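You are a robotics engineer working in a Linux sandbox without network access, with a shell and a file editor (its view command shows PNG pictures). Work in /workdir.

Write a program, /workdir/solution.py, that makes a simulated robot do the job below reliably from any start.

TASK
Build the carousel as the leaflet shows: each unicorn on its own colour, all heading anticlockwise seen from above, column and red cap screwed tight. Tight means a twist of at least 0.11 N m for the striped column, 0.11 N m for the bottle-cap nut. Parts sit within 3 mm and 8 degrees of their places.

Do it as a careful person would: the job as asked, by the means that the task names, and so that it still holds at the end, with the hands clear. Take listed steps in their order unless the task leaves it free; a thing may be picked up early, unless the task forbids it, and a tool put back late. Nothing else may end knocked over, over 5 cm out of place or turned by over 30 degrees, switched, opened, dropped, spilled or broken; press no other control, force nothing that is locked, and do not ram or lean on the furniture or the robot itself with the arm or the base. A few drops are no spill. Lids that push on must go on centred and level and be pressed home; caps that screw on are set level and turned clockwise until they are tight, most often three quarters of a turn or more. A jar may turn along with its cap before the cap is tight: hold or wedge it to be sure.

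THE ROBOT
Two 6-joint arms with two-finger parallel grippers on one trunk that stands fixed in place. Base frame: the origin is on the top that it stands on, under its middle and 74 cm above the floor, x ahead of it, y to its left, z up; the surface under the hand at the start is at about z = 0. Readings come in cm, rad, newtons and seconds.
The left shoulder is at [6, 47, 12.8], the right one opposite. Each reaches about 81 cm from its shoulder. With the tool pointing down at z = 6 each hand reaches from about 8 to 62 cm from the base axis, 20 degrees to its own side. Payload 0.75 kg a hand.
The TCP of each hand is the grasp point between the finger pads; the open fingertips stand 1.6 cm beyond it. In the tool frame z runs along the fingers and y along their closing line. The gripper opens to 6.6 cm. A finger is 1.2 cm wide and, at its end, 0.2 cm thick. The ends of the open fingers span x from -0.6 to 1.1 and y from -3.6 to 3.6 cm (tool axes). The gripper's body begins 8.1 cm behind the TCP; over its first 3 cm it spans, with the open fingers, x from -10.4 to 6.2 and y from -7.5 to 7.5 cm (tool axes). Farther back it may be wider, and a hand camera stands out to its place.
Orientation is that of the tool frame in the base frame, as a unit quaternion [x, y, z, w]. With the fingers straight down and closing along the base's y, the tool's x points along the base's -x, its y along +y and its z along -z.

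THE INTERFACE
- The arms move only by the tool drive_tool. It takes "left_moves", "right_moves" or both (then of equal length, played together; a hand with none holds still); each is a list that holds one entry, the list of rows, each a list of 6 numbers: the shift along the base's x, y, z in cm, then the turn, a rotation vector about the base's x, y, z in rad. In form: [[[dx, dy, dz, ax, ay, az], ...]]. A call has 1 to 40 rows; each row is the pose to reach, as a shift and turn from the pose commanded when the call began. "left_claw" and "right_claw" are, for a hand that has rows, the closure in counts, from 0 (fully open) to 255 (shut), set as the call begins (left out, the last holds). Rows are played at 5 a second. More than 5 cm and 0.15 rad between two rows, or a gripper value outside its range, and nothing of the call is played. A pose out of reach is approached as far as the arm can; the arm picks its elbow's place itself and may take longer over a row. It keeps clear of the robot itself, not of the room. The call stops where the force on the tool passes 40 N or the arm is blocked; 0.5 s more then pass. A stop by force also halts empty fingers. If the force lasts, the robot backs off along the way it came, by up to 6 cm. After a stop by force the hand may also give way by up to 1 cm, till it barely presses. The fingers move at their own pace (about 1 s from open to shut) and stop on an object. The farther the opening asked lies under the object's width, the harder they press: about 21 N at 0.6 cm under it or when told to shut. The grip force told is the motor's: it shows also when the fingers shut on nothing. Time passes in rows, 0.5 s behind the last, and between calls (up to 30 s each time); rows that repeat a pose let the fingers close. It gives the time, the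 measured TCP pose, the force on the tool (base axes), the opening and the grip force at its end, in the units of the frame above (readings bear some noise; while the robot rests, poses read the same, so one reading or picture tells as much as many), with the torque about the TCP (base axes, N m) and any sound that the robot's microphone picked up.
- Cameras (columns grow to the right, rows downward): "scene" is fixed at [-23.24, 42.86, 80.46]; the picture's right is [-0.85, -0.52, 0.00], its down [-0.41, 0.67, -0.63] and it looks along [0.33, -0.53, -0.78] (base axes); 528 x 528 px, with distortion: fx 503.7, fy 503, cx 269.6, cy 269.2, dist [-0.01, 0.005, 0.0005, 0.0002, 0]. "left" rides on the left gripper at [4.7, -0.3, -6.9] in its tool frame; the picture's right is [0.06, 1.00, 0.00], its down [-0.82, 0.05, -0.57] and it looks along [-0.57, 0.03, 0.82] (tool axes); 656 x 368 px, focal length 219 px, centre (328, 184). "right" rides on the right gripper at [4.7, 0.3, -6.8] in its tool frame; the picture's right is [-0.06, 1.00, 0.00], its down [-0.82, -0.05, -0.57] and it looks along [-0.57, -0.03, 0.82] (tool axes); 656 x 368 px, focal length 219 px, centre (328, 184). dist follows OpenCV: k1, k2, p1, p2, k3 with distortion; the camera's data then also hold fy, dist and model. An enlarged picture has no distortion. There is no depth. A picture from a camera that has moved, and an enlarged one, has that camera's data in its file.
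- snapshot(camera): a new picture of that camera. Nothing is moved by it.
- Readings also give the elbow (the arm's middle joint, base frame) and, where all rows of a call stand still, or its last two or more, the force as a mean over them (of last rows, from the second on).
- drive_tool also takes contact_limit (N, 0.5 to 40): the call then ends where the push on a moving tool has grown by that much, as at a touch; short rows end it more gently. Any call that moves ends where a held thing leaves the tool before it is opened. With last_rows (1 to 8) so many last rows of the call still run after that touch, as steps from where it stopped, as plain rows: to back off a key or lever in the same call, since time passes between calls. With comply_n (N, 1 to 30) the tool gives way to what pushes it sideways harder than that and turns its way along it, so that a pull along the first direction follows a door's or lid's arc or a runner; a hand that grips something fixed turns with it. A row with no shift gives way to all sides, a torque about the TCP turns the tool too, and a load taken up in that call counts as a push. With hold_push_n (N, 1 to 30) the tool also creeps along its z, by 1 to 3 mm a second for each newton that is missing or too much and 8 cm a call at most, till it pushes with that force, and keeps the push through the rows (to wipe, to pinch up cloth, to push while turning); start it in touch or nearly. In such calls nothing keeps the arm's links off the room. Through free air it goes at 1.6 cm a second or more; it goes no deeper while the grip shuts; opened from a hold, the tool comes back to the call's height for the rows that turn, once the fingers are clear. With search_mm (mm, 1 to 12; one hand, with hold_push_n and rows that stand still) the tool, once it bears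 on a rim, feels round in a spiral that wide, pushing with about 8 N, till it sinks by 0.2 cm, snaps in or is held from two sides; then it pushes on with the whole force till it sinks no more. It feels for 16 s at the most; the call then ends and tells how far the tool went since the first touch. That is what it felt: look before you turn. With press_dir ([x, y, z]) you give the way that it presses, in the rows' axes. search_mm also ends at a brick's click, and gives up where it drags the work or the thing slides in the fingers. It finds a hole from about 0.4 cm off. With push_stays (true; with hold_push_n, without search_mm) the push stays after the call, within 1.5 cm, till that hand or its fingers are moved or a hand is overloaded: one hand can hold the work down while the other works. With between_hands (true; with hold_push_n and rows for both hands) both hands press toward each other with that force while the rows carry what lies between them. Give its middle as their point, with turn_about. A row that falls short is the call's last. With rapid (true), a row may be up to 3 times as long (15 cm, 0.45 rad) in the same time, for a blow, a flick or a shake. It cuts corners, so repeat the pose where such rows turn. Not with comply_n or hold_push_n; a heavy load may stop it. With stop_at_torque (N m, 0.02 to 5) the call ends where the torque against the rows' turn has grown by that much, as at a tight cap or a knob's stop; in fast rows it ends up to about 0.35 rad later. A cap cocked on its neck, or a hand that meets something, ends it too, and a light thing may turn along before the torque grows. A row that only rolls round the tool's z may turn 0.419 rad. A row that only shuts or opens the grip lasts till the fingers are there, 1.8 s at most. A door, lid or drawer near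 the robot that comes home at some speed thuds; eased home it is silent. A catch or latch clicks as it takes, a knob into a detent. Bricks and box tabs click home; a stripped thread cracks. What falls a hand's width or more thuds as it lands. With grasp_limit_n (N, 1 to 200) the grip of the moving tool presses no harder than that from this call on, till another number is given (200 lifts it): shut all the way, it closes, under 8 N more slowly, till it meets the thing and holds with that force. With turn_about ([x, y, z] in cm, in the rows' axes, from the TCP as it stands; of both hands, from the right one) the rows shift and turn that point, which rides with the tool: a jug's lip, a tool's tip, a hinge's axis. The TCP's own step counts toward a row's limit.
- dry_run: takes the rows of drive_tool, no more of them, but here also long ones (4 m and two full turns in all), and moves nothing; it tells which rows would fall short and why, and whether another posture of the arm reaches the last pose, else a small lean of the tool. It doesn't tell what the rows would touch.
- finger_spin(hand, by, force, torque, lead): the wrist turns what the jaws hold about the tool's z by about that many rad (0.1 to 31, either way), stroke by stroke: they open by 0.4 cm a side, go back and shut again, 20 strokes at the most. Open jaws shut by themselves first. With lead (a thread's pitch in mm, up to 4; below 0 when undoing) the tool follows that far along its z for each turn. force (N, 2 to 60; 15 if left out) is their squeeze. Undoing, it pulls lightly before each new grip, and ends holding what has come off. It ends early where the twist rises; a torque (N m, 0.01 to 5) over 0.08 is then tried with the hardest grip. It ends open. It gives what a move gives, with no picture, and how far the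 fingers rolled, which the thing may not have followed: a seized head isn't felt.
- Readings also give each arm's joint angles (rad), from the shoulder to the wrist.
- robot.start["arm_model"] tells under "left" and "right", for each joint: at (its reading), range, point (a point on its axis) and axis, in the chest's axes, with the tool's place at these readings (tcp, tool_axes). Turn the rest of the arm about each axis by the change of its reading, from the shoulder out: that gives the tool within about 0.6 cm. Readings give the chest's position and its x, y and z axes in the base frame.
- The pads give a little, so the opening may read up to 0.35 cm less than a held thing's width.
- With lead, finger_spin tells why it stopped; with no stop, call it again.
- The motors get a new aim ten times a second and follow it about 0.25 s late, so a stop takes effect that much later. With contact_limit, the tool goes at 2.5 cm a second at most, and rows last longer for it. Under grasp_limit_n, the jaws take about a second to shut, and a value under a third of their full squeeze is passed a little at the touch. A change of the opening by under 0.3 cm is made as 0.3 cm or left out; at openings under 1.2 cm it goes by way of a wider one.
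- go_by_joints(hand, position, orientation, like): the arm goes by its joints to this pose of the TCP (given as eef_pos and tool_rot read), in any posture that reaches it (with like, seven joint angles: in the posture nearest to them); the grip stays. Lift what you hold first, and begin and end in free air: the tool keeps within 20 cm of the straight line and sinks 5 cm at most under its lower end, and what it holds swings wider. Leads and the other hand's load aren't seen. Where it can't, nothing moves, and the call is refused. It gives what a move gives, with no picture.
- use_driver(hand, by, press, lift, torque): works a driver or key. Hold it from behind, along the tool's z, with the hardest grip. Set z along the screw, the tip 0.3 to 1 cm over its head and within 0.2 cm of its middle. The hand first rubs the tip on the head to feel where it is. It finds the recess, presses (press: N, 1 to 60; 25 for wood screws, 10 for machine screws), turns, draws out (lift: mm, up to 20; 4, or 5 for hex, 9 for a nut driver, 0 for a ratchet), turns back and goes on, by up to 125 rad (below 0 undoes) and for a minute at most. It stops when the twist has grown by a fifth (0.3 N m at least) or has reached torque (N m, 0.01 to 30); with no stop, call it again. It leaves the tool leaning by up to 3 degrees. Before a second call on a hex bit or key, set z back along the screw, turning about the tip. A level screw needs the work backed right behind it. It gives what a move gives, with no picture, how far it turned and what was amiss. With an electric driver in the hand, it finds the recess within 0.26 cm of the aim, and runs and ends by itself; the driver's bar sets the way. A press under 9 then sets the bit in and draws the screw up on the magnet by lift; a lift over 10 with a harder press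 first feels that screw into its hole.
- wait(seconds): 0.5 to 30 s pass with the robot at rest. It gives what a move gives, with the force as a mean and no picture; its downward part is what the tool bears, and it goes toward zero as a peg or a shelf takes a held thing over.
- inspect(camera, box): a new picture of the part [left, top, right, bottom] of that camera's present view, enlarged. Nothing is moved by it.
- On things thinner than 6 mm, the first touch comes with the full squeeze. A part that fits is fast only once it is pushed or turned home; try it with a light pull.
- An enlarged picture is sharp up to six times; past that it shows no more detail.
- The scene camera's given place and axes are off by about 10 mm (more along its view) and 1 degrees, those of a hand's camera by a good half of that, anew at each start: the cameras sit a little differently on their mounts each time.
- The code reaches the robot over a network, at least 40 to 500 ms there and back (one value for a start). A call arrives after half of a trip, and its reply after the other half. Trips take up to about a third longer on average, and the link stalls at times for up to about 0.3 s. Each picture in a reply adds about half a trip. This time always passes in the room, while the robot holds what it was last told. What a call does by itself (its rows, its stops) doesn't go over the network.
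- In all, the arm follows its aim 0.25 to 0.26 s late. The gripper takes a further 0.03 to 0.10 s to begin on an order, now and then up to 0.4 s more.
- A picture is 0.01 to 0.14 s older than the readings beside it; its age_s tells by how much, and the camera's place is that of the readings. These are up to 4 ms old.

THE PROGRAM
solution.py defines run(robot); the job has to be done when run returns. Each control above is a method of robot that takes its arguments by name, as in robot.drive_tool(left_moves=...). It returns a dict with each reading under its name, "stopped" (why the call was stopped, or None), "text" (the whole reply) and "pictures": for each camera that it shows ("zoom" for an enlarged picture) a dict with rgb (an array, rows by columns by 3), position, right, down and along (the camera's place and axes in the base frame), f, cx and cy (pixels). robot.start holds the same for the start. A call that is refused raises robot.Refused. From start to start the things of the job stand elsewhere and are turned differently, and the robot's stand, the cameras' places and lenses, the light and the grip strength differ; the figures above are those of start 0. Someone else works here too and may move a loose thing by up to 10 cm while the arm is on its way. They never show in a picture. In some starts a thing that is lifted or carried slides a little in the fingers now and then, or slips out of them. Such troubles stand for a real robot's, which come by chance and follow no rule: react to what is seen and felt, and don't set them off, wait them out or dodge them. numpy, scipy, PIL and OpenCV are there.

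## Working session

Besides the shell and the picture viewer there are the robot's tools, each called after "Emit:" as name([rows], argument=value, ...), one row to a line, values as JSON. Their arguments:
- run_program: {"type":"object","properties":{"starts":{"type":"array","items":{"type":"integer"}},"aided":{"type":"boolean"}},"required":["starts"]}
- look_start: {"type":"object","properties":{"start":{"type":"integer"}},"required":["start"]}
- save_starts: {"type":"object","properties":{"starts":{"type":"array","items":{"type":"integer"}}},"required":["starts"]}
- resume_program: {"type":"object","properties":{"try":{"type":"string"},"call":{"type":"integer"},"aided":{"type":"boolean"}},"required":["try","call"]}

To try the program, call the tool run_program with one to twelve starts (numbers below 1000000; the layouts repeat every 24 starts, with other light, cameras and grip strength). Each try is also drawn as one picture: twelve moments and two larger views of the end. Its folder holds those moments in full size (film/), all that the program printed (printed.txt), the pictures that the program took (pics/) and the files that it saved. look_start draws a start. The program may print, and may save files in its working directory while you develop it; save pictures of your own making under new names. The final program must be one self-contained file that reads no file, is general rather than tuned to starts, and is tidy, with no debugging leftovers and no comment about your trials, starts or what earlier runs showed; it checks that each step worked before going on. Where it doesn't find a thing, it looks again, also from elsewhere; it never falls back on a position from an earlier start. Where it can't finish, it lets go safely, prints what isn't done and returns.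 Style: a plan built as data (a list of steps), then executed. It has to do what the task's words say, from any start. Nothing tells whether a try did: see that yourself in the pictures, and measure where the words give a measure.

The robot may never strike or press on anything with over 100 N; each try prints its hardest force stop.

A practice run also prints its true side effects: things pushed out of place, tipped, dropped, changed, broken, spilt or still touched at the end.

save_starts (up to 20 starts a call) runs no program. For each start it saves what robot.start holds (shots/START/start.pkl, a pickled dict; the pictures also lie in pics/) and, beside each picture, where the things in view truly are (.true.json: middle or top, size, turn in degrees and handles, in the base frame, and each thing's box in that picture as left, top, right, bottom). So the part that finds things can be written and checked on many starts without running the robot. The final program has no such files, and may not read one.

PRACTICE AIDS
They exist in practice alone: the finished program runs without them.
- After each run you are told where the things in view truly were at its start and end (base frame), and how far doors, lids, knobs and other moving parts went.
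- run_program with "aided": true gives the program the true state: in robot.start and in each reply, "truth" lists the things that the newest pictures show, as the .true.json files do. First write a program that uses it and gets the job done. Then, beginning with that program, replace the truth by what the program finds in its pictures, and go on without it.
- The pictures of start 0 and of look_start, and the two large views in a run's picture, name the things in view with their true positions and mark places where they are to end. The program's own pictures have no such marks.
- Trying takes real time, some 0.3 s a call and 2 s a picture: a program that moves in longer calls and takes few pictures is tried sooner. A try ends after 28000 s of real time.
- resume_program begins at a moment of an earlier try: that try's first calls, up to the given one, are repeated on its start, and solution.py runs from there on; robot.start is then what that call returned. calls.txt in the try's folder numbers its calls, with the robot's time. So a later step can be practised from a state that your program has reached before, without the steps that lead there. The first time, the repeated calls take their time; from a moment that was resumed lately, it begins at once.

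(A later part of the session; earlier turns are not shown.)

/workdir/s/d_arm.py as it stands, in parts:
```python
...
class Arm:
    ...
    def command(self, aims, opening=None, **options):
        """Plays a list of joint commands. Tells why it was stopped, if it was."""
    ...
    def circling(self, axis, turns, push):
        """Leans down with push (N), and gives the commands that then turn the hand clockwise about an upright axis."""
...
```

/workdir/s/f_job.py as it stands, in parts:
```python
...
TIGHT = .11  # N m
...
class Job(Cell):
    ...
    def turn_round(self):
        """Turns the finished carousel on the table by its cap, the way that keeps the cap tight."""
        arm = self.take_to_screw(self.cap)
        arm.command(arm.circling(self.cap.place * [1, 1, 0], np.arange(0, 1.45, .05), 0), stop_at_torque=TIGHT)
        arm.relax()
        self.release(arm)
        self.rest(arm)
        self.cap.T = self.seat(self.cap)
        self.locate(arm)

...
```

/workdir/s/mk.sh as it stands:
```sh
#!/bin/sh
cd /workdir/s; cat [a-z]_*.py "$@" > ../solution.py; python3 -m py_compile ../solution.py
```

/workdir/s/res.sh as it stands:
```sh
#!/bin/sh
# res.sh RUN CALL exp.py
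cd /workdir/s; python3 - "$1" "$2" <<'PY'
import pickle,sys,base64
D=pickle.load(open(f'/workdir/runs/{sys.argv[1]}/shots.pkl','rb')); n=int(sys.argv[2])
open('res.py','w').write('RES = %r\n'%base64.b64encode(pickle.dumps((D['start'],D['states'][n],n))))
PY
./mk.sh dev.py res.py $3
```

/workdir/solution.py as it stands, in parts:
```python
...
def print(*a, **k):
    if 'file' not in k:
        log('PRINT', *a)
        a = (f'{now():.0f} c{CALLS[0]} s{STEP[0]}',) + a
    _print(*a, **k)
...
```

```bash
cd /workdir; grep -h "turn_round', 'command'" runs/092_start*/log.txt | sed -e 's/.*STOPPED//' -e "s/\['carry.*command'\]//" -e 's/: the torque grew.*measured one//' | head -40; cat s/dev.py | sed -n 1,201p
```

```text
 right  stopped in row 3 (right hand) F [-1.0, -5.7, -0.5] M [0.15, -0.05, -0.23] open 2.95 []
 right  stopped in row 3 (right hand) F [-1.0, -2.5, -0.1] M [0.05, 0.06, -0.22] open 2.91 []
 right  stopped in row 4 (right hand) F [1.8, 8.2, 6.6] M [-0.4, 0.0, -0.22] open 2.92 []
 right  stopped in row 4 (right hand) F [1.6, 7.9, 5.6] M [-0.22, 0.03, -0.05] open 2.89 []
 right  stopped in row 6 (right hand) F [2.0, 6.3, 4.8] M [-0.38, -0.18, -0.25] open 2.89 []
 left  stopped in row 3 (left hand) F [-0.9, 2.5, 0.2] M [-0.24, -0.03, -0.26] open 2.86 []
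 left  stopped in row 3 (left hand) F [-2.2, 10.7, 0.0] M [-0.37, -0.12, -0.25] open 2.92 []
 right  stopped in row 8 (right hand) F [0.6, 3.0, 3.4] M [-0.21, 0.01, -0.29] open 2.92 []
 right  stopped in row 3 (right hand) F [-0.3, 3.3, 2.0] M [-0.35, 0.04, -0.29] open 2.89 []
 right  stopped in row 4 (right hand) F [2.6, 7.1, 5.7] M [-0.39, 0.17, -0.17] open 2.86 []
 right  stopped in row 3 (right hand) F [-2.1, -8.3, -0.6] M [0.43, -0.01, -0.23] open 2.92 []
 right  stopped in row 7 (right hand) F [1.6, 8.8, 7.5] M [-0.41, 0.2, -0.2] open 2.92 []
 right  stopped in row 7 (right hand) F [0.2, 4.5, 3.5] M [-0.1, -0.02, -0.22] open 2.86 []
 right  stopped in row 14 (right hand) F [0.8, 4.2, 1.9] M [0.03, 0.12, -0.29] open 2.86 []
 right  stopped in row 7 (right hand) F [-4.0, -8.2, -1.0] M [0.38, -0.06, -0.21] open 2.88 []
 right  stopped in row 3 (right hand) F [-2.8, -8.6, -1.7] M [0.37, -0.13, -0.05] open 2.86 []
 right  stopped in row 3 (right hand) F [-2.8, -10.4, -1.4] M [0.41, -0.06, -0.06] open 2.86 []
 right  stopped in row 3 (right hand) F [0.6, 3.2, 1.7] M [-0.23, -0.06, -0.24] open 2.9 []
 left  stopped in row 3 (left hand) F [2.7, -9.2, 7.3] M [0.39, 0.07, -0.21] open 2.88 []
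 right  stopped in row 24 (right hand) F [0.0, -0.1, 1.0] M [0.2, 0.04, 0.02] open 2.87 []
 right  stopped in row 14 (right hand) F [1.2, 0.8, 0.2] M [-0.11, 0.2, -0.17] open 2.94 []
 right  stopped in row 4 (right hand) F [1.2, 8.1, 4.1] M [-0.22, 0.19, -0.21] open 2.89 []
 right  stopped in row 3 (right hand) F [1.1, 6.6, 5.3] M [-0.36, 0.04, -0.23] open 2.88 []
 right  stopped in row 10 (right hand) F [1.0, 4.8, 4.6] M [-0.25, -0.04, -0.26] open 2.88 []


# ================================================================ development only
import resource, pickle, time, traceback, sys, base64, zlib
SHOTS, CELL, FITS, CALLS, STATES, STEP = [], [], [], [0], {}, [0]
LOG, STREAM = open('log.txt', 'w'), open('stream.pkl', 'wb')
def log(*a):
    print(f'{now():.0f} c{CALLS[0]}', *a, file=LOG, flush=True)
def now():
    return CELL[0].arms[0].readings['time'] if CELL else 0
def r2(x, n=2):
    return np.round(np.asarray(x, float), n).tolist()
def show(T):
    return 'None' if T is None else f'{r2(T[:3,3])} yaw {yaw_of(T):.1f} tilt {r2(np.degrees(T[:2,2]),1)}'
def showgap(g):
    return f'{r2(g[:3])} {r2(np.degrees(g[3:]),1)}'
def force(a):
    return f"F {r2(a.reading('wrist_force'), 1)} M {r2(a.reading('wrist_torque'))} open {a.opening}"
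_look = Cell.look
def _look2(self, arm, at=None):
    v = _look(self, arm, at)
    SHOTS.append(dict(rgb=v.image.clip(0, 255).astype(np.uint8), f=v.focal, c=v.centre, T=v.T, lens=arm.lens.T, q=v.q, side=arm.side, opening=arm.opening,
                      covered=np.packbits(v.covered), tag=sys._getframe(1).f_code.co_name, truth=arm.readings.get('truth'), time=arm.readings['time'],
                      flaws=arm.flaws.copy(), tool=arm.tool, parts={p.name: p.T for p in self.parts}, held=[p.name for p in self.parts if p.held],
                      built=[p.name for p in self.built], call=CALLS[0]))
    pickle.dump(dict(rgb=cv2.imencode('.png', SHOTS[-1].pop('rgb'))[1], covered=zlib.compress(SHOTS[-1].pop('covered').tobytes()), **SHOTS[-1]), STREAM)
    STREAM.flush()
    v.n = len(SHOTS) - 1
    return v
Cell.look = _look2
_init = Cell.__init__
def _init2(self, robot):
    _init(self, robot); CELL[:] = [self]
Cell.__init__ = _init2
def save(robot):
    pickle.dump(dict(prof=PROF['log'], states=STATES, start={k: v for k, v in robot.start.items() if k != 'pictures'}), open('shots.pkl', 'wb'))
def trace(cls, name, after=None):
    inner = getattr(cls, name)
    def outer(self, *a, **k):
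        try:
            r = inner(self, *a, **k)
        except Trouble as t:
            log(name, 'FAILED', t, lastfits())
            raise
        text = after(self, r, *a, **k) if after else ''
        if text is not None:
            log(name, text)
        return r
    setattr(cls, name, outer)
_fit = Fit.__init__
def _fit2(self, views, outline, guess, *a, **k):
    _fit(self, views, outline, guess, *a, **k)
    FITS.append((self.merit, f'[#{",".join(str(getattr(v, "n", "")) for v in views)} sh {self.share:.2f} sup {self.support:.0f} d {showgap(gap_to(guess, self.T))}]'))
Fit.__init__ = _fit2
def lastfits():
    r = f'{len(FITS)}x' + max(FITS)[1] if FITS else ''; FITS.clear()
    return r
TN = {'spacer': 'spacer', 'cap': 'nut', 'deck': 'carousel deck', 'canopy': 'striped canopy', 'column': 'column', 'base': 'carousel base'}
def truly(part):
    name = TN.get(part.name) or part.colour + ' carousel'
    for s in SHOTS[:-3:-1]:
        for x in s['truth'] or []:
            if name in x['name']:
                return f"TRUE {x['centre']} {x['yaw']} {x.get('tilt')}"
    return ''
trace(Job, 'refit', lambda s, r, arm, part, *a: f'{part.name} {lastfits()}')
trace(Job, 'register', lambda s, r, *a: f'{r is not None} {lastfits()}')
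trace(Job, 'measure', lambda s, r, arm: f'{lastfits()} off {showgap(gap_to(s.seat(arm.load), arm.load.T))}')
trace(Job, 'take', lambda s, r, arm, part, g: f'{arm.side} {part.name} grip {r2(arm.grip[:3, 3])} {r2(arm.grip[:3, 2])} {force(arm)}')
trace(Job, 'watch', lambda s, r, arm, *a: f'{r2(arm.tool[:3, 3], 1)} {r2(arm.tool[:3, 2])}')
trace(Job, 'check_load', lambda s, r, arm: None if arm.load.flat else f'{lastfits()} part {show(arm.load.T)} {truly(arm.load)}')
trace(Job, 'insert', lambda s, r, arm, *a: f'{showgap(gap_to(s.seat(arm.load), arm.load.T))} {force(arm)}')
trace(Job, 'press_to', lambda s, r, arm, seat, h, e: f'{r} to {h:.2f} at {s.height(arm.load):.2f} {force(arm)}')
trace(Job, 'gets_home', lambda s, r, arm, seat: f'{r} off {showgap(gap_to(s.seat(arm.load), arm.load.T))}')
trace(Job, 'fit_seated', lambda s, r, arm, part, h: f'{r[0].share:.2f} {showgap(r[1])}')
trace(Job, 'line_up', lambda s, r, arm, *a: '')
TW = []
trace(Arm, 'wring', lambda s, r, *a: f'{r2(r)} {[TW.pop(0) for _ in list(TW)]}')
trace(Arm, 'spin', lambda s, r, *a: f'{r} {r2(s.q[5])} push {a[1]:.2f}')
_relax = Arm.relax
def _relax2(self):
    log('relax', force(self), r2(self.tool[:3, 3]))
    _relax(self)
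Arm.relax = _relax2
trace(Arm, 'find_mount', lambda s, r: f'{r2(s.lens.T[:3, 3])} {lastfits()[:0]}')
trace(Cell, 'find_base', lambda s, r, v: f'{lastfits()}')
trace(Cell, 'adjust', lambda s, r, v: f'{r2(r, 1)}' if len(v) % 4 == 0 else None)
trace(Cell, 'search', lambda s, r, views, part, *a: f'{part.name} {len(views)} {r2(r[:2])} {show(r[2])} {lastfits()[:0]}' if part.T is not None or r[0] > .25 else None)
trace(Job, 'choose', lambda s, r, parts: None if sys._getframe(2).f_code.co_name in ('deck_marks', 'set_aside') else f'{r[0]:.1f} {r[1] and r[1].side} {r[2] and r[2].name}')
trace(Job, 'turn_deck', lambda s, r, arm, *a: f'deck {show(s.deck.T)} h {s.height(arm.load):.2f} {force(arm)}')
trace(Job, 'regrip', lambda s, r, arm, part: f'{show(part.T)} {truly(part)}')
trace(Job, 'check_seat', lambda s, r, arm, part, *a: f'{part.name} {lastfits()} {show(part.T)} {truly(part)} base {truly(s.base)}')
def alltrue(s):
    return ' '.join(f"{x['name'][:2]}:{x['tilt']}" for x in SHOTS[-1]['truth'] or [] if 'unicorn' in x['name'])
trace(Job, 'see_lean', lambda s, r, parts: f'deck {yaw_of(s.deck.T):.0f} ' + ' '.join(f'{p.colour[:2]} {r2(np.degrees(rotvec(inv(s.seat(p)) @ p.T))[:2], 1)} {10 * norm(s.offset(p)):.1f}' for p in parts) + f' {alltrue(s)} {lastfits()[:0]}')
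trace(Job, 'choose_prod', lambda s, r, parts: f'{[p.colour for p in parts]} ' + (f'{r[0].side} {r[1].colour} z {r2(r[2][2][:3, 2])} x {r2(r[2][2][:3, 0])}' if r else 'None'))
trace(Job, 'nudge', lambda s, r, arm, part, way: f'{arm.side} {part.name}')
trace(Job, 'turn_round', lambda s, r: f'base {show(s.base.T)} {truly(s.base)}')
trace(Job, 'set_aside', lambda s, r, *a: f'{r}')
trace(Job, 'bring_slot_round')
trace(Arm, 'clears_itself', lambda s, r, T, op, sp: None if r else f'NO {op} {sp} {r2(T[:3, 3], 1)} {r2(T[:3, 2])}')
trace(Job, 'set_down', lambda s, r, arm: show(s.origin))
trace(Cell, 'travel', lambda *a, **k: None)
_settle = Arm.settle
def _settle2(self, T, *a, **k):
    n = CALLS[0]
    try:
        return _settle(self, T, *a, **k)
    finally:
        log(f'settle n{CALLS[0] - n} {showgap(gap_to(T, self.tool))}' + (f' q {r2(self.q)}' if CALLS[0] - n > 3 else ''))
Arm.settle = _settle2
PROF = dict(cpu=time.process_time(), log=[])
_call = Arm.call
def _call2(self, control, **k):
    CALLS[0] += 1
    w, t, cpu = time.time(), self.readings['time'], time.process_time() - PROF['cpu']
    try:
        r = _call(self, control, **k)
    except Trouble as trouble:
        CALLS[0] -= 1
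        log('REFUSED', control, trouble)
        raise
    PROF['cpu'] = time.process_time()
    stack = [f.name for f in traceback.extract_stack()[1:-1]]
    if 'wring' in stack:
        TW.append((round(float(-self.reading('wrist_torque') @ self.tool[:3, 2]), 2), round(float(self.q[5]), 3)))
    PROF['log'].append((control, time.time() - w, self.readings['time'] - t, cpu, stack))
    if r.get('stopped') or 'heard' in r.get('text', ''):
        log('STOPPED', self.side, [s for s in stack if s not in ('outer', '_settle2')][-5:], r.get('stopped'), force(self), [l for l in r['text'].split('\n') if 'heard' in l])
    return r
Arm.call = _call2
def mark(c, label, recover=False):
    name = lambda p: p and p.name
    own = {k: (('part', v.name) if isinstance(v, Part) else ('arm', v.side) if isinstance(v, Arm) else ('misses', [(p.name, T) for p, T in v]) if k == 'misses' else ('plain', v))
           for k, v in vars(c).items() if k not in BASIC}
    STATES[CALLS[0]] = pickle.loads(pickle.dumps(dict(parts={p.name: p.T for p in c.parts}, built=[p.name for p in c.built], step=STEP[0], recover=recover, own=own,
                arms=[dict(flaws=a.flaws, lens=a.lens.T, focal=a.lens.focal, tint=a.tint, load=name(a.load), grip=a.grip, aim=a.aim, trim=a.trim) for a in c.arms])))
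    log(f'== {label}')
BASIC = 'arms base deck canopy column unicorns cap spacer parts fixtures built'.split()
_carry = carry_out
def carry_out(job, step, names):
    mark(job, PLAN[STEP[0]][0])
    r = _carry(job, step, names)
    STEP[0] += 1
    return r
_recover = Job.recover
def _recover2(self, *a):
    mark(self, 'recover', True)
    return _recover(self, *a)
Job.recover = _recover2
_print = print
def print(*a, **k):
    if 'file' not in k:
        log('PRINT', *a)
        a = (f'{now():.0f} c{CALLS[0]} s{STEP[0]}',) + a
    _print(*a, **k)
def resumed(robot):
    """a job with the state that RES holds"""
    start, st, n = pickle.loads(base64.b64decode(RES))
    class R:
        def __getattr__(s, k): return getattr(robot, k)
    r = R(); r.__dict__['start'] = dict(start, **{k: v for k, v in robot.start.items() if k not in ('pictures', 'arm_model')})
    r.start['pictures'] = {h: dict(rgb=np.zeros((368, 656, 3), np.uint8), f=219, cx=328, cy=184, position=[0, 0, 0], right=[1, 0, 0], down=[0, 1, 0], along=[0, 0, 1]) for h in ('left', 'right')}
    c = Job(r); by = {p.name: p for p in c.parts}
    for k, T in st['parts'].items(): by[k].T = T
    c.built = [by[k] for k in st['built']]
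    for a, d in zip(c.arms, st['arms']):
        a.flaws, a.lens.T, a.tint, a.load, a.grip = d['flaws'], d['lens'], d['tint'], d['load'] and by[d['load']], d['grip']
        a.lens.focal, a.aim, a.trim = d['focal'], d['aim'], d['trim']
        if a.load: a.load.held = True
    for k, (kind, v) in st.get('own', {}).items():
        setattr(c, k, by[v] if kind == 'part' else c.arms[v == 'right'] if kind == 'arm' else [(by[n], T) for n, T in v] if kind == 'misses' else [] if k == 'misses' else v)
    CALLS[0], STEP[0] = n, st.get('step', 0)
    return c, r, st
_run = run
def run(robot):
    w = time.time()
    try:
        if 'RES' in globals():
            c, robot, st = resumed(robot)
            if 'experiment' in globals():
                experiment(c)
            else:
                if st.get('recover'):
                    part = c.part
                    try:
                        c.recover()
                        PLAN[STEP[0]][1](c, [p for p in c.parts if p.name in PLAN[STEP[0]][2]])
                        STEP[0] += 1
                    except Trouble as t:
                        print('Trouble', t); return
                while STEP[0] < min(len(PLAN), globals().get('UNTIL', 99)) and carry_out(c, *PLAN[STEP[0]][1:]):
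                    pass
        else:
            _run(robot)
    except Exception:
        log(traceback.format_exc())
        print(traceback.format_exc()[-300:])
    finally:
        save(robot)
        print(f'wall {time.time() - w:.0f} peak MB {resource.getrusage(resource.RUSAGE_SELF).ru_maxrss >> 10}')
```

```bash
cd /workdir; sed -n 1222,1236p runs/092_start216/log.txt | cut -c1-260; grep -n "" runs/092_start216/calls.txt | sed -n 528,540p | cut -c1-260; echo; sed -n 1334,1350p runs/092_start222/log.txt | cut -c1-260
```

```text
528:528 1226.0 s drive_tool
529:529 1226.3 s inspect
530:530 1228.5 s drive_tool
531:531 1230.7 s drive_tool
532:532 1232.2 s drive_tool
533:533 1233.8 s drive_tool
534:534 1234.8 s go_by_joints
535:535 1236.0 s drive_tool
536:536 1237.6 s drive_tool
537:537 1239.6 s drive_tool
538:538 1245.4 s drive_tool
539:539 1247.0 s drive_tool
540:540 1249.9 s drive_tool
```

```bash
cd /workdir; grep -h -E " wring | spin " runs/092_start21[5-9]/log.txt | cut -c1-420 | grep -v "spin False" | head -40; grep -h -B1 "spin False" runs/092_start21[5-7]/log.txt | cut -c1-200 | head -50
```

```text
420 c188 spin True -2.5 push 15.00
437 c204 wring 0.28 [(0.07, -2.789), (0.21, -2.751), (0.19, -2.705), (0.12, -2.649), (0.17, -2.602), (0.13, -2.546), (0.24, -2.498), (0.2, -2.452), (0.28, -2.403), (0.28, -2.358), (-0.02, -2.358)]
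996 c482 spin True 2.47 push 15.00
1014 c497 wring 0.31 [(-0.01, -2.789), (0.09, -2.745), (0.11, -2.704), (0.09, -2.648), (0.06, -2.597), (0.24, -2.552), (0.2, -2.505), (0.31, -2.459), (0.58, -2.426), (0.04, -2.426)]
474 c193 spin True 2.4 push 15.00
486 c202 wring 0.22 [(-0.02, 2.798), (0.22, 2.766), (0.25, 2.714), (0.01, 2.712)]
1145 c495 spin True 2.42 push 15.00
1160 c504 wring 0.45 [(-0.01, -2.791), (0.57, -2.782), (0.45, -2.721), (0.01, -2.719)]
454 c188 spin True 2.56 push 15.00
468 c199 wring 0.25 [(-0.05, 2.793), (0.15, 2.756), (0.14, 2.709), (0.25, 2.663), (0.32, 2.615), (0.0, 2.615)]
1098 c507 spin True 0.34 push 15.00
1133 c537 wring 0.07 [(-0.05, 2.791), (0.08, 2.749), (0.06, 2.693), (0.05, 2.646), (0.01, 2.594), (0.05, 2.545), (0.05, 2.492), (0.07, 2.445), (0.05, 2.393), (0.1, 2.344), (0.03, 2.295), (0.07, 2.244), (0.05, 2.19), (0.06, 2.142), (0.09, 2.096), (0.07, 2.046), (0.07, 1.99), (0.12, 1.944), (0.07, 1.89), (0.06, 1.845), (0.09, 1.791), (0.06, 1.738), (0.07, 1.695), (0.09, 1.646), (-0.04, 1.646)]
1142 c541 spin True -0.08 push 15.00
1156 c551 wring 0.43 [(-0.06, 2.789), (0.12, 2.754), (0.43, 2.716), (0.56, 2.677), (0.04, 2.677)]
460 c199 spin True 2.19 push 15.00
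478 c213 wring 0.22 [(0.01, 2.789), (0.18, 2.752), (0.17, 2.704), (0.08, 2.644), (0.07, 2.595), (0.22, 2.559), (0.23, 2.505), (0.01, 2.503)]
1092 c516 spin True 2.74 push 15.00
1103 c525 wring 0.2 [(0.04, 2.796), (0.2, 2.756), (0.27, 2.714), (0.01, 2.712)]
441 c197 spin True 2.73 push 15.00
451 c206 wring 0.23 [(-0.04, 2.796), (0.23, 2.761), (0.23, 2.716), (0.01, 2.716)]
1038 c495 spin True 2.54 push 15.00
1051 c505 wring 0.29 [(-0.01, -2.791), (0.02, -2.752), (0.29, -2.719), (0.49, -2.676), (0.11, -2.674)]
318 c141 relax F [0.3, 5.1, 14.0] M [0.16, -0.11, 0.07] open 2.37 [16.1, 0.25, 14.01]
319 c142 spin False 2.8 push 15.00
--
339 c150 relax F [1.1, 6.7, 15.6] M [0.21, -0.13, 0.02] open 2.37 [16.1, 0.21, 13.58]
340 c151 spin False 2.79 push 15.00
--
359 c159 relax F [4.5, 18.8, 21.4] M [-0.36, -0.14, 0.15] open 2.35 [16.12, 0.17, 13.34]
360 c160 spin False 2.79 push 15.00
--
381 c168 relax F [1.9, 12.4, 18.5] M [-0.23, -0.25, 0.1] open 2.35 [16.09, 0.16, 13.1]
382 c169 spin False 2.79 push 15.00
--
404 c177 relax F [5.1, 17.1, 21.1] M [-0.39, -0.05, 0.19] open 2.37 [16.11, 0.16, 12.64]
405 c178 spin False 2.79 push 15.00
--
936 c453 relax F [2.8, 14.2, 23.1] M [-0.2, -0.23, 0.04] open 2.91 [16.13, 0.03, 20.32]
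936 c454 spin False 2.79 push 15.00
--
955 c462 relax F [2.0, 11.2, 21.4] M [-0.2, -0.07, 0.02] open 2.95 [16.13, 0.12, 20.18]
956 c463 spin False 2.79 push 15.00
--
975 c471 relax F [3.6, 15.0, 24.6] M [-0.4, 0.0, 0.08] open 2.88 [16.14, 0.03, 20.05]
976 c472 spin False 2.79 push 15.00
--
359 c147 relax F [2.9, -12.4, 22.0] M [0.39, 0.01, 0.07] open 2.37 [16.82, -3.23, 13.89]
360 c148 spin False -2.81 push 15.00
--
384 c156 relax F [2.4, -8.6, 17.1] M [0.14, -0.05, 0.04] open 2.33 [16.8, -3.1, 13.69]
385 c157 spin False -2.79 push 15.00
--
408 c165 relax F [3.9, -16.0, 22.0] M [0.36, -0.17, 0.02] open 2.33 [16.76, -3.06, 13.63]
409 c166 spin False -2.79 push 15.00
--
434 c174 relax F [1.7, -2.6, 14.8] M [-0.35, -0.22, 0.07] open 2.37 [16.74, -3.08, 13.67]
435 c175 spin False -2.79 push 15.00
--
457 c183 relax F [1.1, -3.0, 15.9] M [-0.15, 0.04, 0.05] open 2.37 [16.76, -3.09, 13.5]
458 c184 spin False -2.79 push 15.00
--
1067 c463 relax F [4.2, 15.8, 24.8] M [-0.23, 0.19, 0.04] open 2.85 [16.83, -3.06, 20.51]
1068 c464 spin False 2.8 push 15.00
--
1092 c473 relax F [0.9, 4.7, 17.5] M [0.3, 0.04, 0.03] open 2.92 [16.81, -3.26, 20.15]
1093 c474 spin False 2.8 push 15.00
--
1117 c483 relax F [2.4, 7.8, 19.5] M [-0.09, -0.02, 0.03] open 2.92 [16.72, -3.46, 19.91]
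1119 c484 spin False 2.8 push 15.00
--
350 c142 relax F [-0.7, -0.8, 11.4] M [-0.53, -0.28, 0.04] open 2.36 [16.17, 3.3, 14.07]
351 c143 spin False -2.81 push 15.00
```

```bash
cd /workdir; tail -qn1 runs/092_start*/printed.txt; grep -E "== " runs/092_start222/log.txt | tail -12; grep -E "== " runs/092_start216/log.txt | tail -12; nproc
mkdir -p s/old/v092; cp s/[a-z]_*.py s/old/v092/
python3 - <<'E'
p='/workdir/s/f_job.py'
t=open(p).read()
old="arm.command(arm.circling(self.cap.place * [1, 1, 0], np.arange(0, 1.45, .05), 0), stop_at_torque=TIGHT)"
new="arm.command(arm.circling(self.cap.place * [1, 1, 0], np.arange(0, 1.45, .05), 0), stop_at_torque=.35)"
assert old in t
open(p,'w').write(t.replace(old,new))
E
grep -n "stop_at_torque" s/[a-z]_*.py
```

```text
1445 c657 s23 wall 2535 peak MB 171
1497 c632 s23 wall 2529 peak MB 169
1424 c656 s23 wall 2608 peak MB 171
1362 c636 s23 wall 2414 peak MB 170
1438 c656 s23 wall 2448 peak MB 171
1653 c703 s23 wall 2827 peak MB 171
1442 c636 s23 wall 2609 peak MB 171
1471 c638 s23 wall 2504 peak MB 171
1556 c692 s23 wall 2698 peak MB 170
1497 c674 s23 wall 2754 peak MB 170
1792 c685 s23 wall 2840 peak MB 169
1529 c703 s23 wall 2629 peak MB 170
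851 c376 == look only
882 c387 == canopy on the column
940 c414 == cap on the stud
989 c443 == cap screwed tight
1139 c512 == unicorns within 3 mm of their places
1169 c522 == spin
1218 c544 == all up
1320 c576 == spin
1364 c596 == all up
1396 c607 == spin
1438 c627 == all up
1471 c638 == hands clear
874 c379 == look only
909 c390 == canopy on the column
978 c420 == cap on the stud
1035 c450 == cap screwed tight
1178 c512 == unicorns within 3 mm of their places
1207 c522 == spin
1250 c541 == all up
1350 c572 == spin
1393 c591 == all up
1424 c602 == spin
1466 c621 == all up
1497 c632 == hands clear
2
s/d_arm.py:295:        stopped = self.command(aims, stop_at_torque=.1)
s/f_job.py:460:        arm.command(arm.circling(self.cap.place * [1, 1, 0], np.arange(0, 1.45, .05), 0), stop_at_torque=.35)
```

```bash
cd /workdir/s; ./res.sh 092_start222 522 ../w/x_stress.py; tail -22 ../solution.py | cut -c1-150
```

```text
    except Exception:
        log(traceback.format_exc())
        print(traceback.format_exc()[-300:])
    finally:
        save(robot)
        print(f'wall {time.time() - w:.0f} peak MB {resource.getrusage(resource.RUSAGE_SELF).ru_maxrss >> 10}')
RES = b'gASVbCMAAAAAAAB9lCiMB3N0b3BwZWSUTowEdGV4dJRYvAIAAHRpbWU6IDAuMApsZWZ0X2VlZl9wb3M6IFszMy4yNiwgMjUuNDEsIDI1LjE3XQpsZWZ0X3Rvb2xfcm90OiBbMC4wLCAxLj


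def spin_round(self, parts):
    self.part = self.deck
    self.turn_round()
def all_up(self, parts):
    self.part = self.deck
    for _ in range(3):
        self.see_lean(parts)
        prod = self.choose_prod([part for part in parts if abs(self.offset(part)[0]) > .11])
        if prod is None:
            return
        self.nudge(*prod)
PLAN[11] = ('look only', Job.see_lean, UNICORNS)
PLAN[16:16] = [('spin', spin_round, UNICORNS), ('all up', all_up, UNICORNS)] * 3
```

Emit:
resume_program(try="092_start222", call=522, aided=true)

```text
start 222: the program ran to its end; ended at 1615 s after 151 calls; force stops 0; side effects: none; picture: runs/093_start222/film.png
truly, at the start (base frame, cm): carousel base middle [19.0, -2.5, 3.8], turned 27.0 degrees; wooden spacer middle [19.1, 20.7, 1.3], turned 77.0 degrees; carousel deck middle [3.0, -27.2, 1.6], turned -63.0 degrees; pink carousel unicorn middle [8.0, 25.4, 4.2], turned -91.0 degrees; yellow carousel unicorn middle [2.0, 25.5, 4.2], turned -91.0 degrees; green carousel unicorn middle [14.0, 25.4, 4.2], turned -91.0 degrees; blue carousel unicorn middle [7.9, 16.4, 4.2], turned -91.0 degrees; purple carousel unicorn middle [13.9, 16.4, 4.2], turned -91.0 degrees; striped canopy middle [20.5, -24.9, 3.0], turned 97.0 degrees; striped column middle [22.0, 16.2, 6.8], turned 89.0 degrees; bottle-cap nut middle [16.6, 33.9, 0.7], turned 158.0 degrees; carousel leaflet middle [43.9, -3.4, 13.3], turned -94.0 degrees; rider board middle [12.6, 20.9, 1.1], turned -91.0 degrees; canopy board middle [11.7, -26.0, 0.3], turned -83.0 degrees
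truly, at the end (base frame, cm): carousel base middle [18.6, -2.0, 3.8], turned 163.0 degrees; carousel deck middle [18.7, -2.0, 5.4], turned 1.0 degrees; pink carousel unicorn middle [18.7, -7.8, 8.3], turned 1.0 degrees; yellow carousel unicorn middle [24.1, -3.4, 8.3], turned 73.0 degrees; green carousel unicorn middle [22.0, 2.7, 8.3], turned 145.0 degrees; blue carousel unicorn middle [15.4, 2.5, 8.3], turned -143.0 degrees; purple carousel unicorn middle [13.4, -3.7, 8.3], turned -71.0 degrees; striped canopy middle [18.6, -2.0, 15.6], turned -105.0 degrees; striped column middle [18.6, -2.0, 12.7], turned -135.0 degrees; bottle-cap nut middle [18.6, -2.0, 18.7], turned 110.0 degrees; canopy board middle [11.7, -26.0, 0.3], turned -83.0 degrees; rider board middle [12.6, 21.4, 1.1], turned -91.0 degrees; carousel leaflet middle [43.9, -3.4, 13.3], turned -94.0 degrees
1615 c673 s23 wall 393 peak MB 138
```

```bash
cd /workdir; grep -E "turn_round|STOPPED|see_lean|nudge|relax" runs/093_start222/log.txt | cut -c1-220
```

```text
1196 c534 relax F [-4.7, -17.2, -6.3] M [0.16, -0.09, 0.05] open 2.86 [19.15, -2.05, 20.07]
1207 c540 turn_round base [19.08, -2.12, 0.07] yaw -105.0 tilt [0.1, -0.2] TRUE [18.6, -2.2, 3.8] -49.0 0
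1240 c551 see_lean deck 59 pi [4.8, 0.1] 2.6 ye [0.0, 4.8] 2.5 gr [0.2, 4.9] 2.5 bl [4.6, -0.1] 2.5 pu [0.0, 0.1] 0.4 pi:5 ye:5 gr:5 bl:5 pu:0 
1281 c561 nudge right green unicorn
1309 c571 see_lean deck 59 pi [4.9, 0.1] 2.6 ye [-0.0, 4.7] 2.5 gr [0.3, -0.1] 0.7 bl [4.6, -0.1] 2.5 pu [-0.0, -0.2] 0.5 pi:5 ye:5 gr:0 bl:5 pu:0 
1351 c587 relax F [-2.6, -12.7, -9.0] M [-0.18, -0.05, 0.02] open 2.88 [19.17, -2.04, 20.33]
1362 c593 turn_round base [19.1, -2.15, 0.05] yaw -105.0 tilt [0.1, -0.0] TRUE [18.5, -2.2, 3.8] -117.0 0
1397 c604 see_lean deck -9 pi [4.6, -0.3] 2.5 ye [0.1, 4.9] 2.5 gr [-4.7, -0.1] 2.4 bl [4.7, 0.0] 2.5 pu [4.5, -0.0] 2.5 pi:5 ye:5 gr:5 bl:5 pu:5 
1437 c614 nudge left yellow unicorn
1465 c624 see_lean deck -10 pi [4.7, -0.2] 2.5 ye [0.1, 0.1] 0.4 gr [-4.7, -0.2] 2.4 bl [4.7, 0.0] 2.5 pu [4.5, 0.0] 2.5 pi:5 ye:0 gr:5 bl:5 pu:5 
1497 c636 relax F [-2.7, -9.2, -2.3] M [0.09, -0.12, -0.01] open 2.9 [19.02, -1.9, 20.16]
1509 c642 turn_round base [19.12, -2.02, 0.03] yaw -105.0 tilt [0.1, -0.1] TRUE [18.6, -2.0, 3.8] 163.0 0
1545 c653 see_lean deck -90 pi [4.6, 2.7] 2.8 ye [0.1, 3.8] 2.1 gr [1.6, -0.0] 1.3 bl [4.5, 0.1] 2.5 pu [-1.1, 0.1] 0.8 pi:5 ye:4 gr:2 bl:5 pu:1 
1587 c663 nudge right pink unicorn
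1615 c673 see_lean deck -90 pi [4.6, -0.0] 2.5 ye [0.1, 3.8] 2.1 gr [1.6, -0.0] 1.3 bl [-0.5, -0.0] 0.7 pu [-0.5, 0.1] 0.6 pi:5 ye:4 gr:2 bl:0 pu:1 
```

```bash
cd /workdir/s; ./mk.sh; cd ..; wc -l solution.py; awk 'length>120' solution.py | wc -l; grep -nE "truth|open\(|pickle|log\(|RES|TODO|debug|start [0-9]|trial" solution.py; head -40 solution.py; python3 - <<'E'
import ast,re,collections
src=open('/workdir/solution.py').read()
t=ast.parse(src)
names=[n.name for n in ast.walk(t) if isinstance(n,(ast.FunctionDef,ast.ClassDef))]
for n in t.body:
    if isinstance(n,ast.Assign):
        for x in ast.walk(n.targets[0]):
            if isinstance(x,ast.Name): names.append(x.id)
    if isinstance(n,(ast.Import,ast.ImportFrom)):
        names+= [(a.asname or a.name) for a in n.names]
print('unused:',[n for n in set(names) if len(re.findall(r'\b'+n+r'\b',src))<2])
E
mkdir -p s/old/v094; cp s/[a-z]_*.py s/old/v094/; cp solution.py s/old/v094/solution_final.py
```

```text
1979 solution.py
0
"""Builds the unicorn carousel: spacer, deck, column, five unicorns, canopy and cap. Lengths are in cm."""
import copy
from contextlib import suppress
from functools import cache
from itertools import product

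import cv2
import numpy as np
from numpy.linalg import inv
from scipy.optimize import least_squares
from scipy.spatial.transform import Rotation


class Trouble(Exception):
    """A step did not go as it should."""


# ---------------------------------------------------------------- geometry

UP = np.array([0., 0., 1.])


def norm(v):
    return np.linalg.norm(v, axis=-1)


def unit(v):
    v = np.asarray(v, float)
    return v / np.maximum(norm(v), 1e-9)[..., None]


def ramp(x, a, b):
    return np.clip((x - a) / (b - a), 0, 1)


def wrap(angle):
    return (angle + np.pi) % (2 * np.pi) - np.pi


def pose(place=(0, 0, 0), turn=(0, 0, 0)):
unused: []
```

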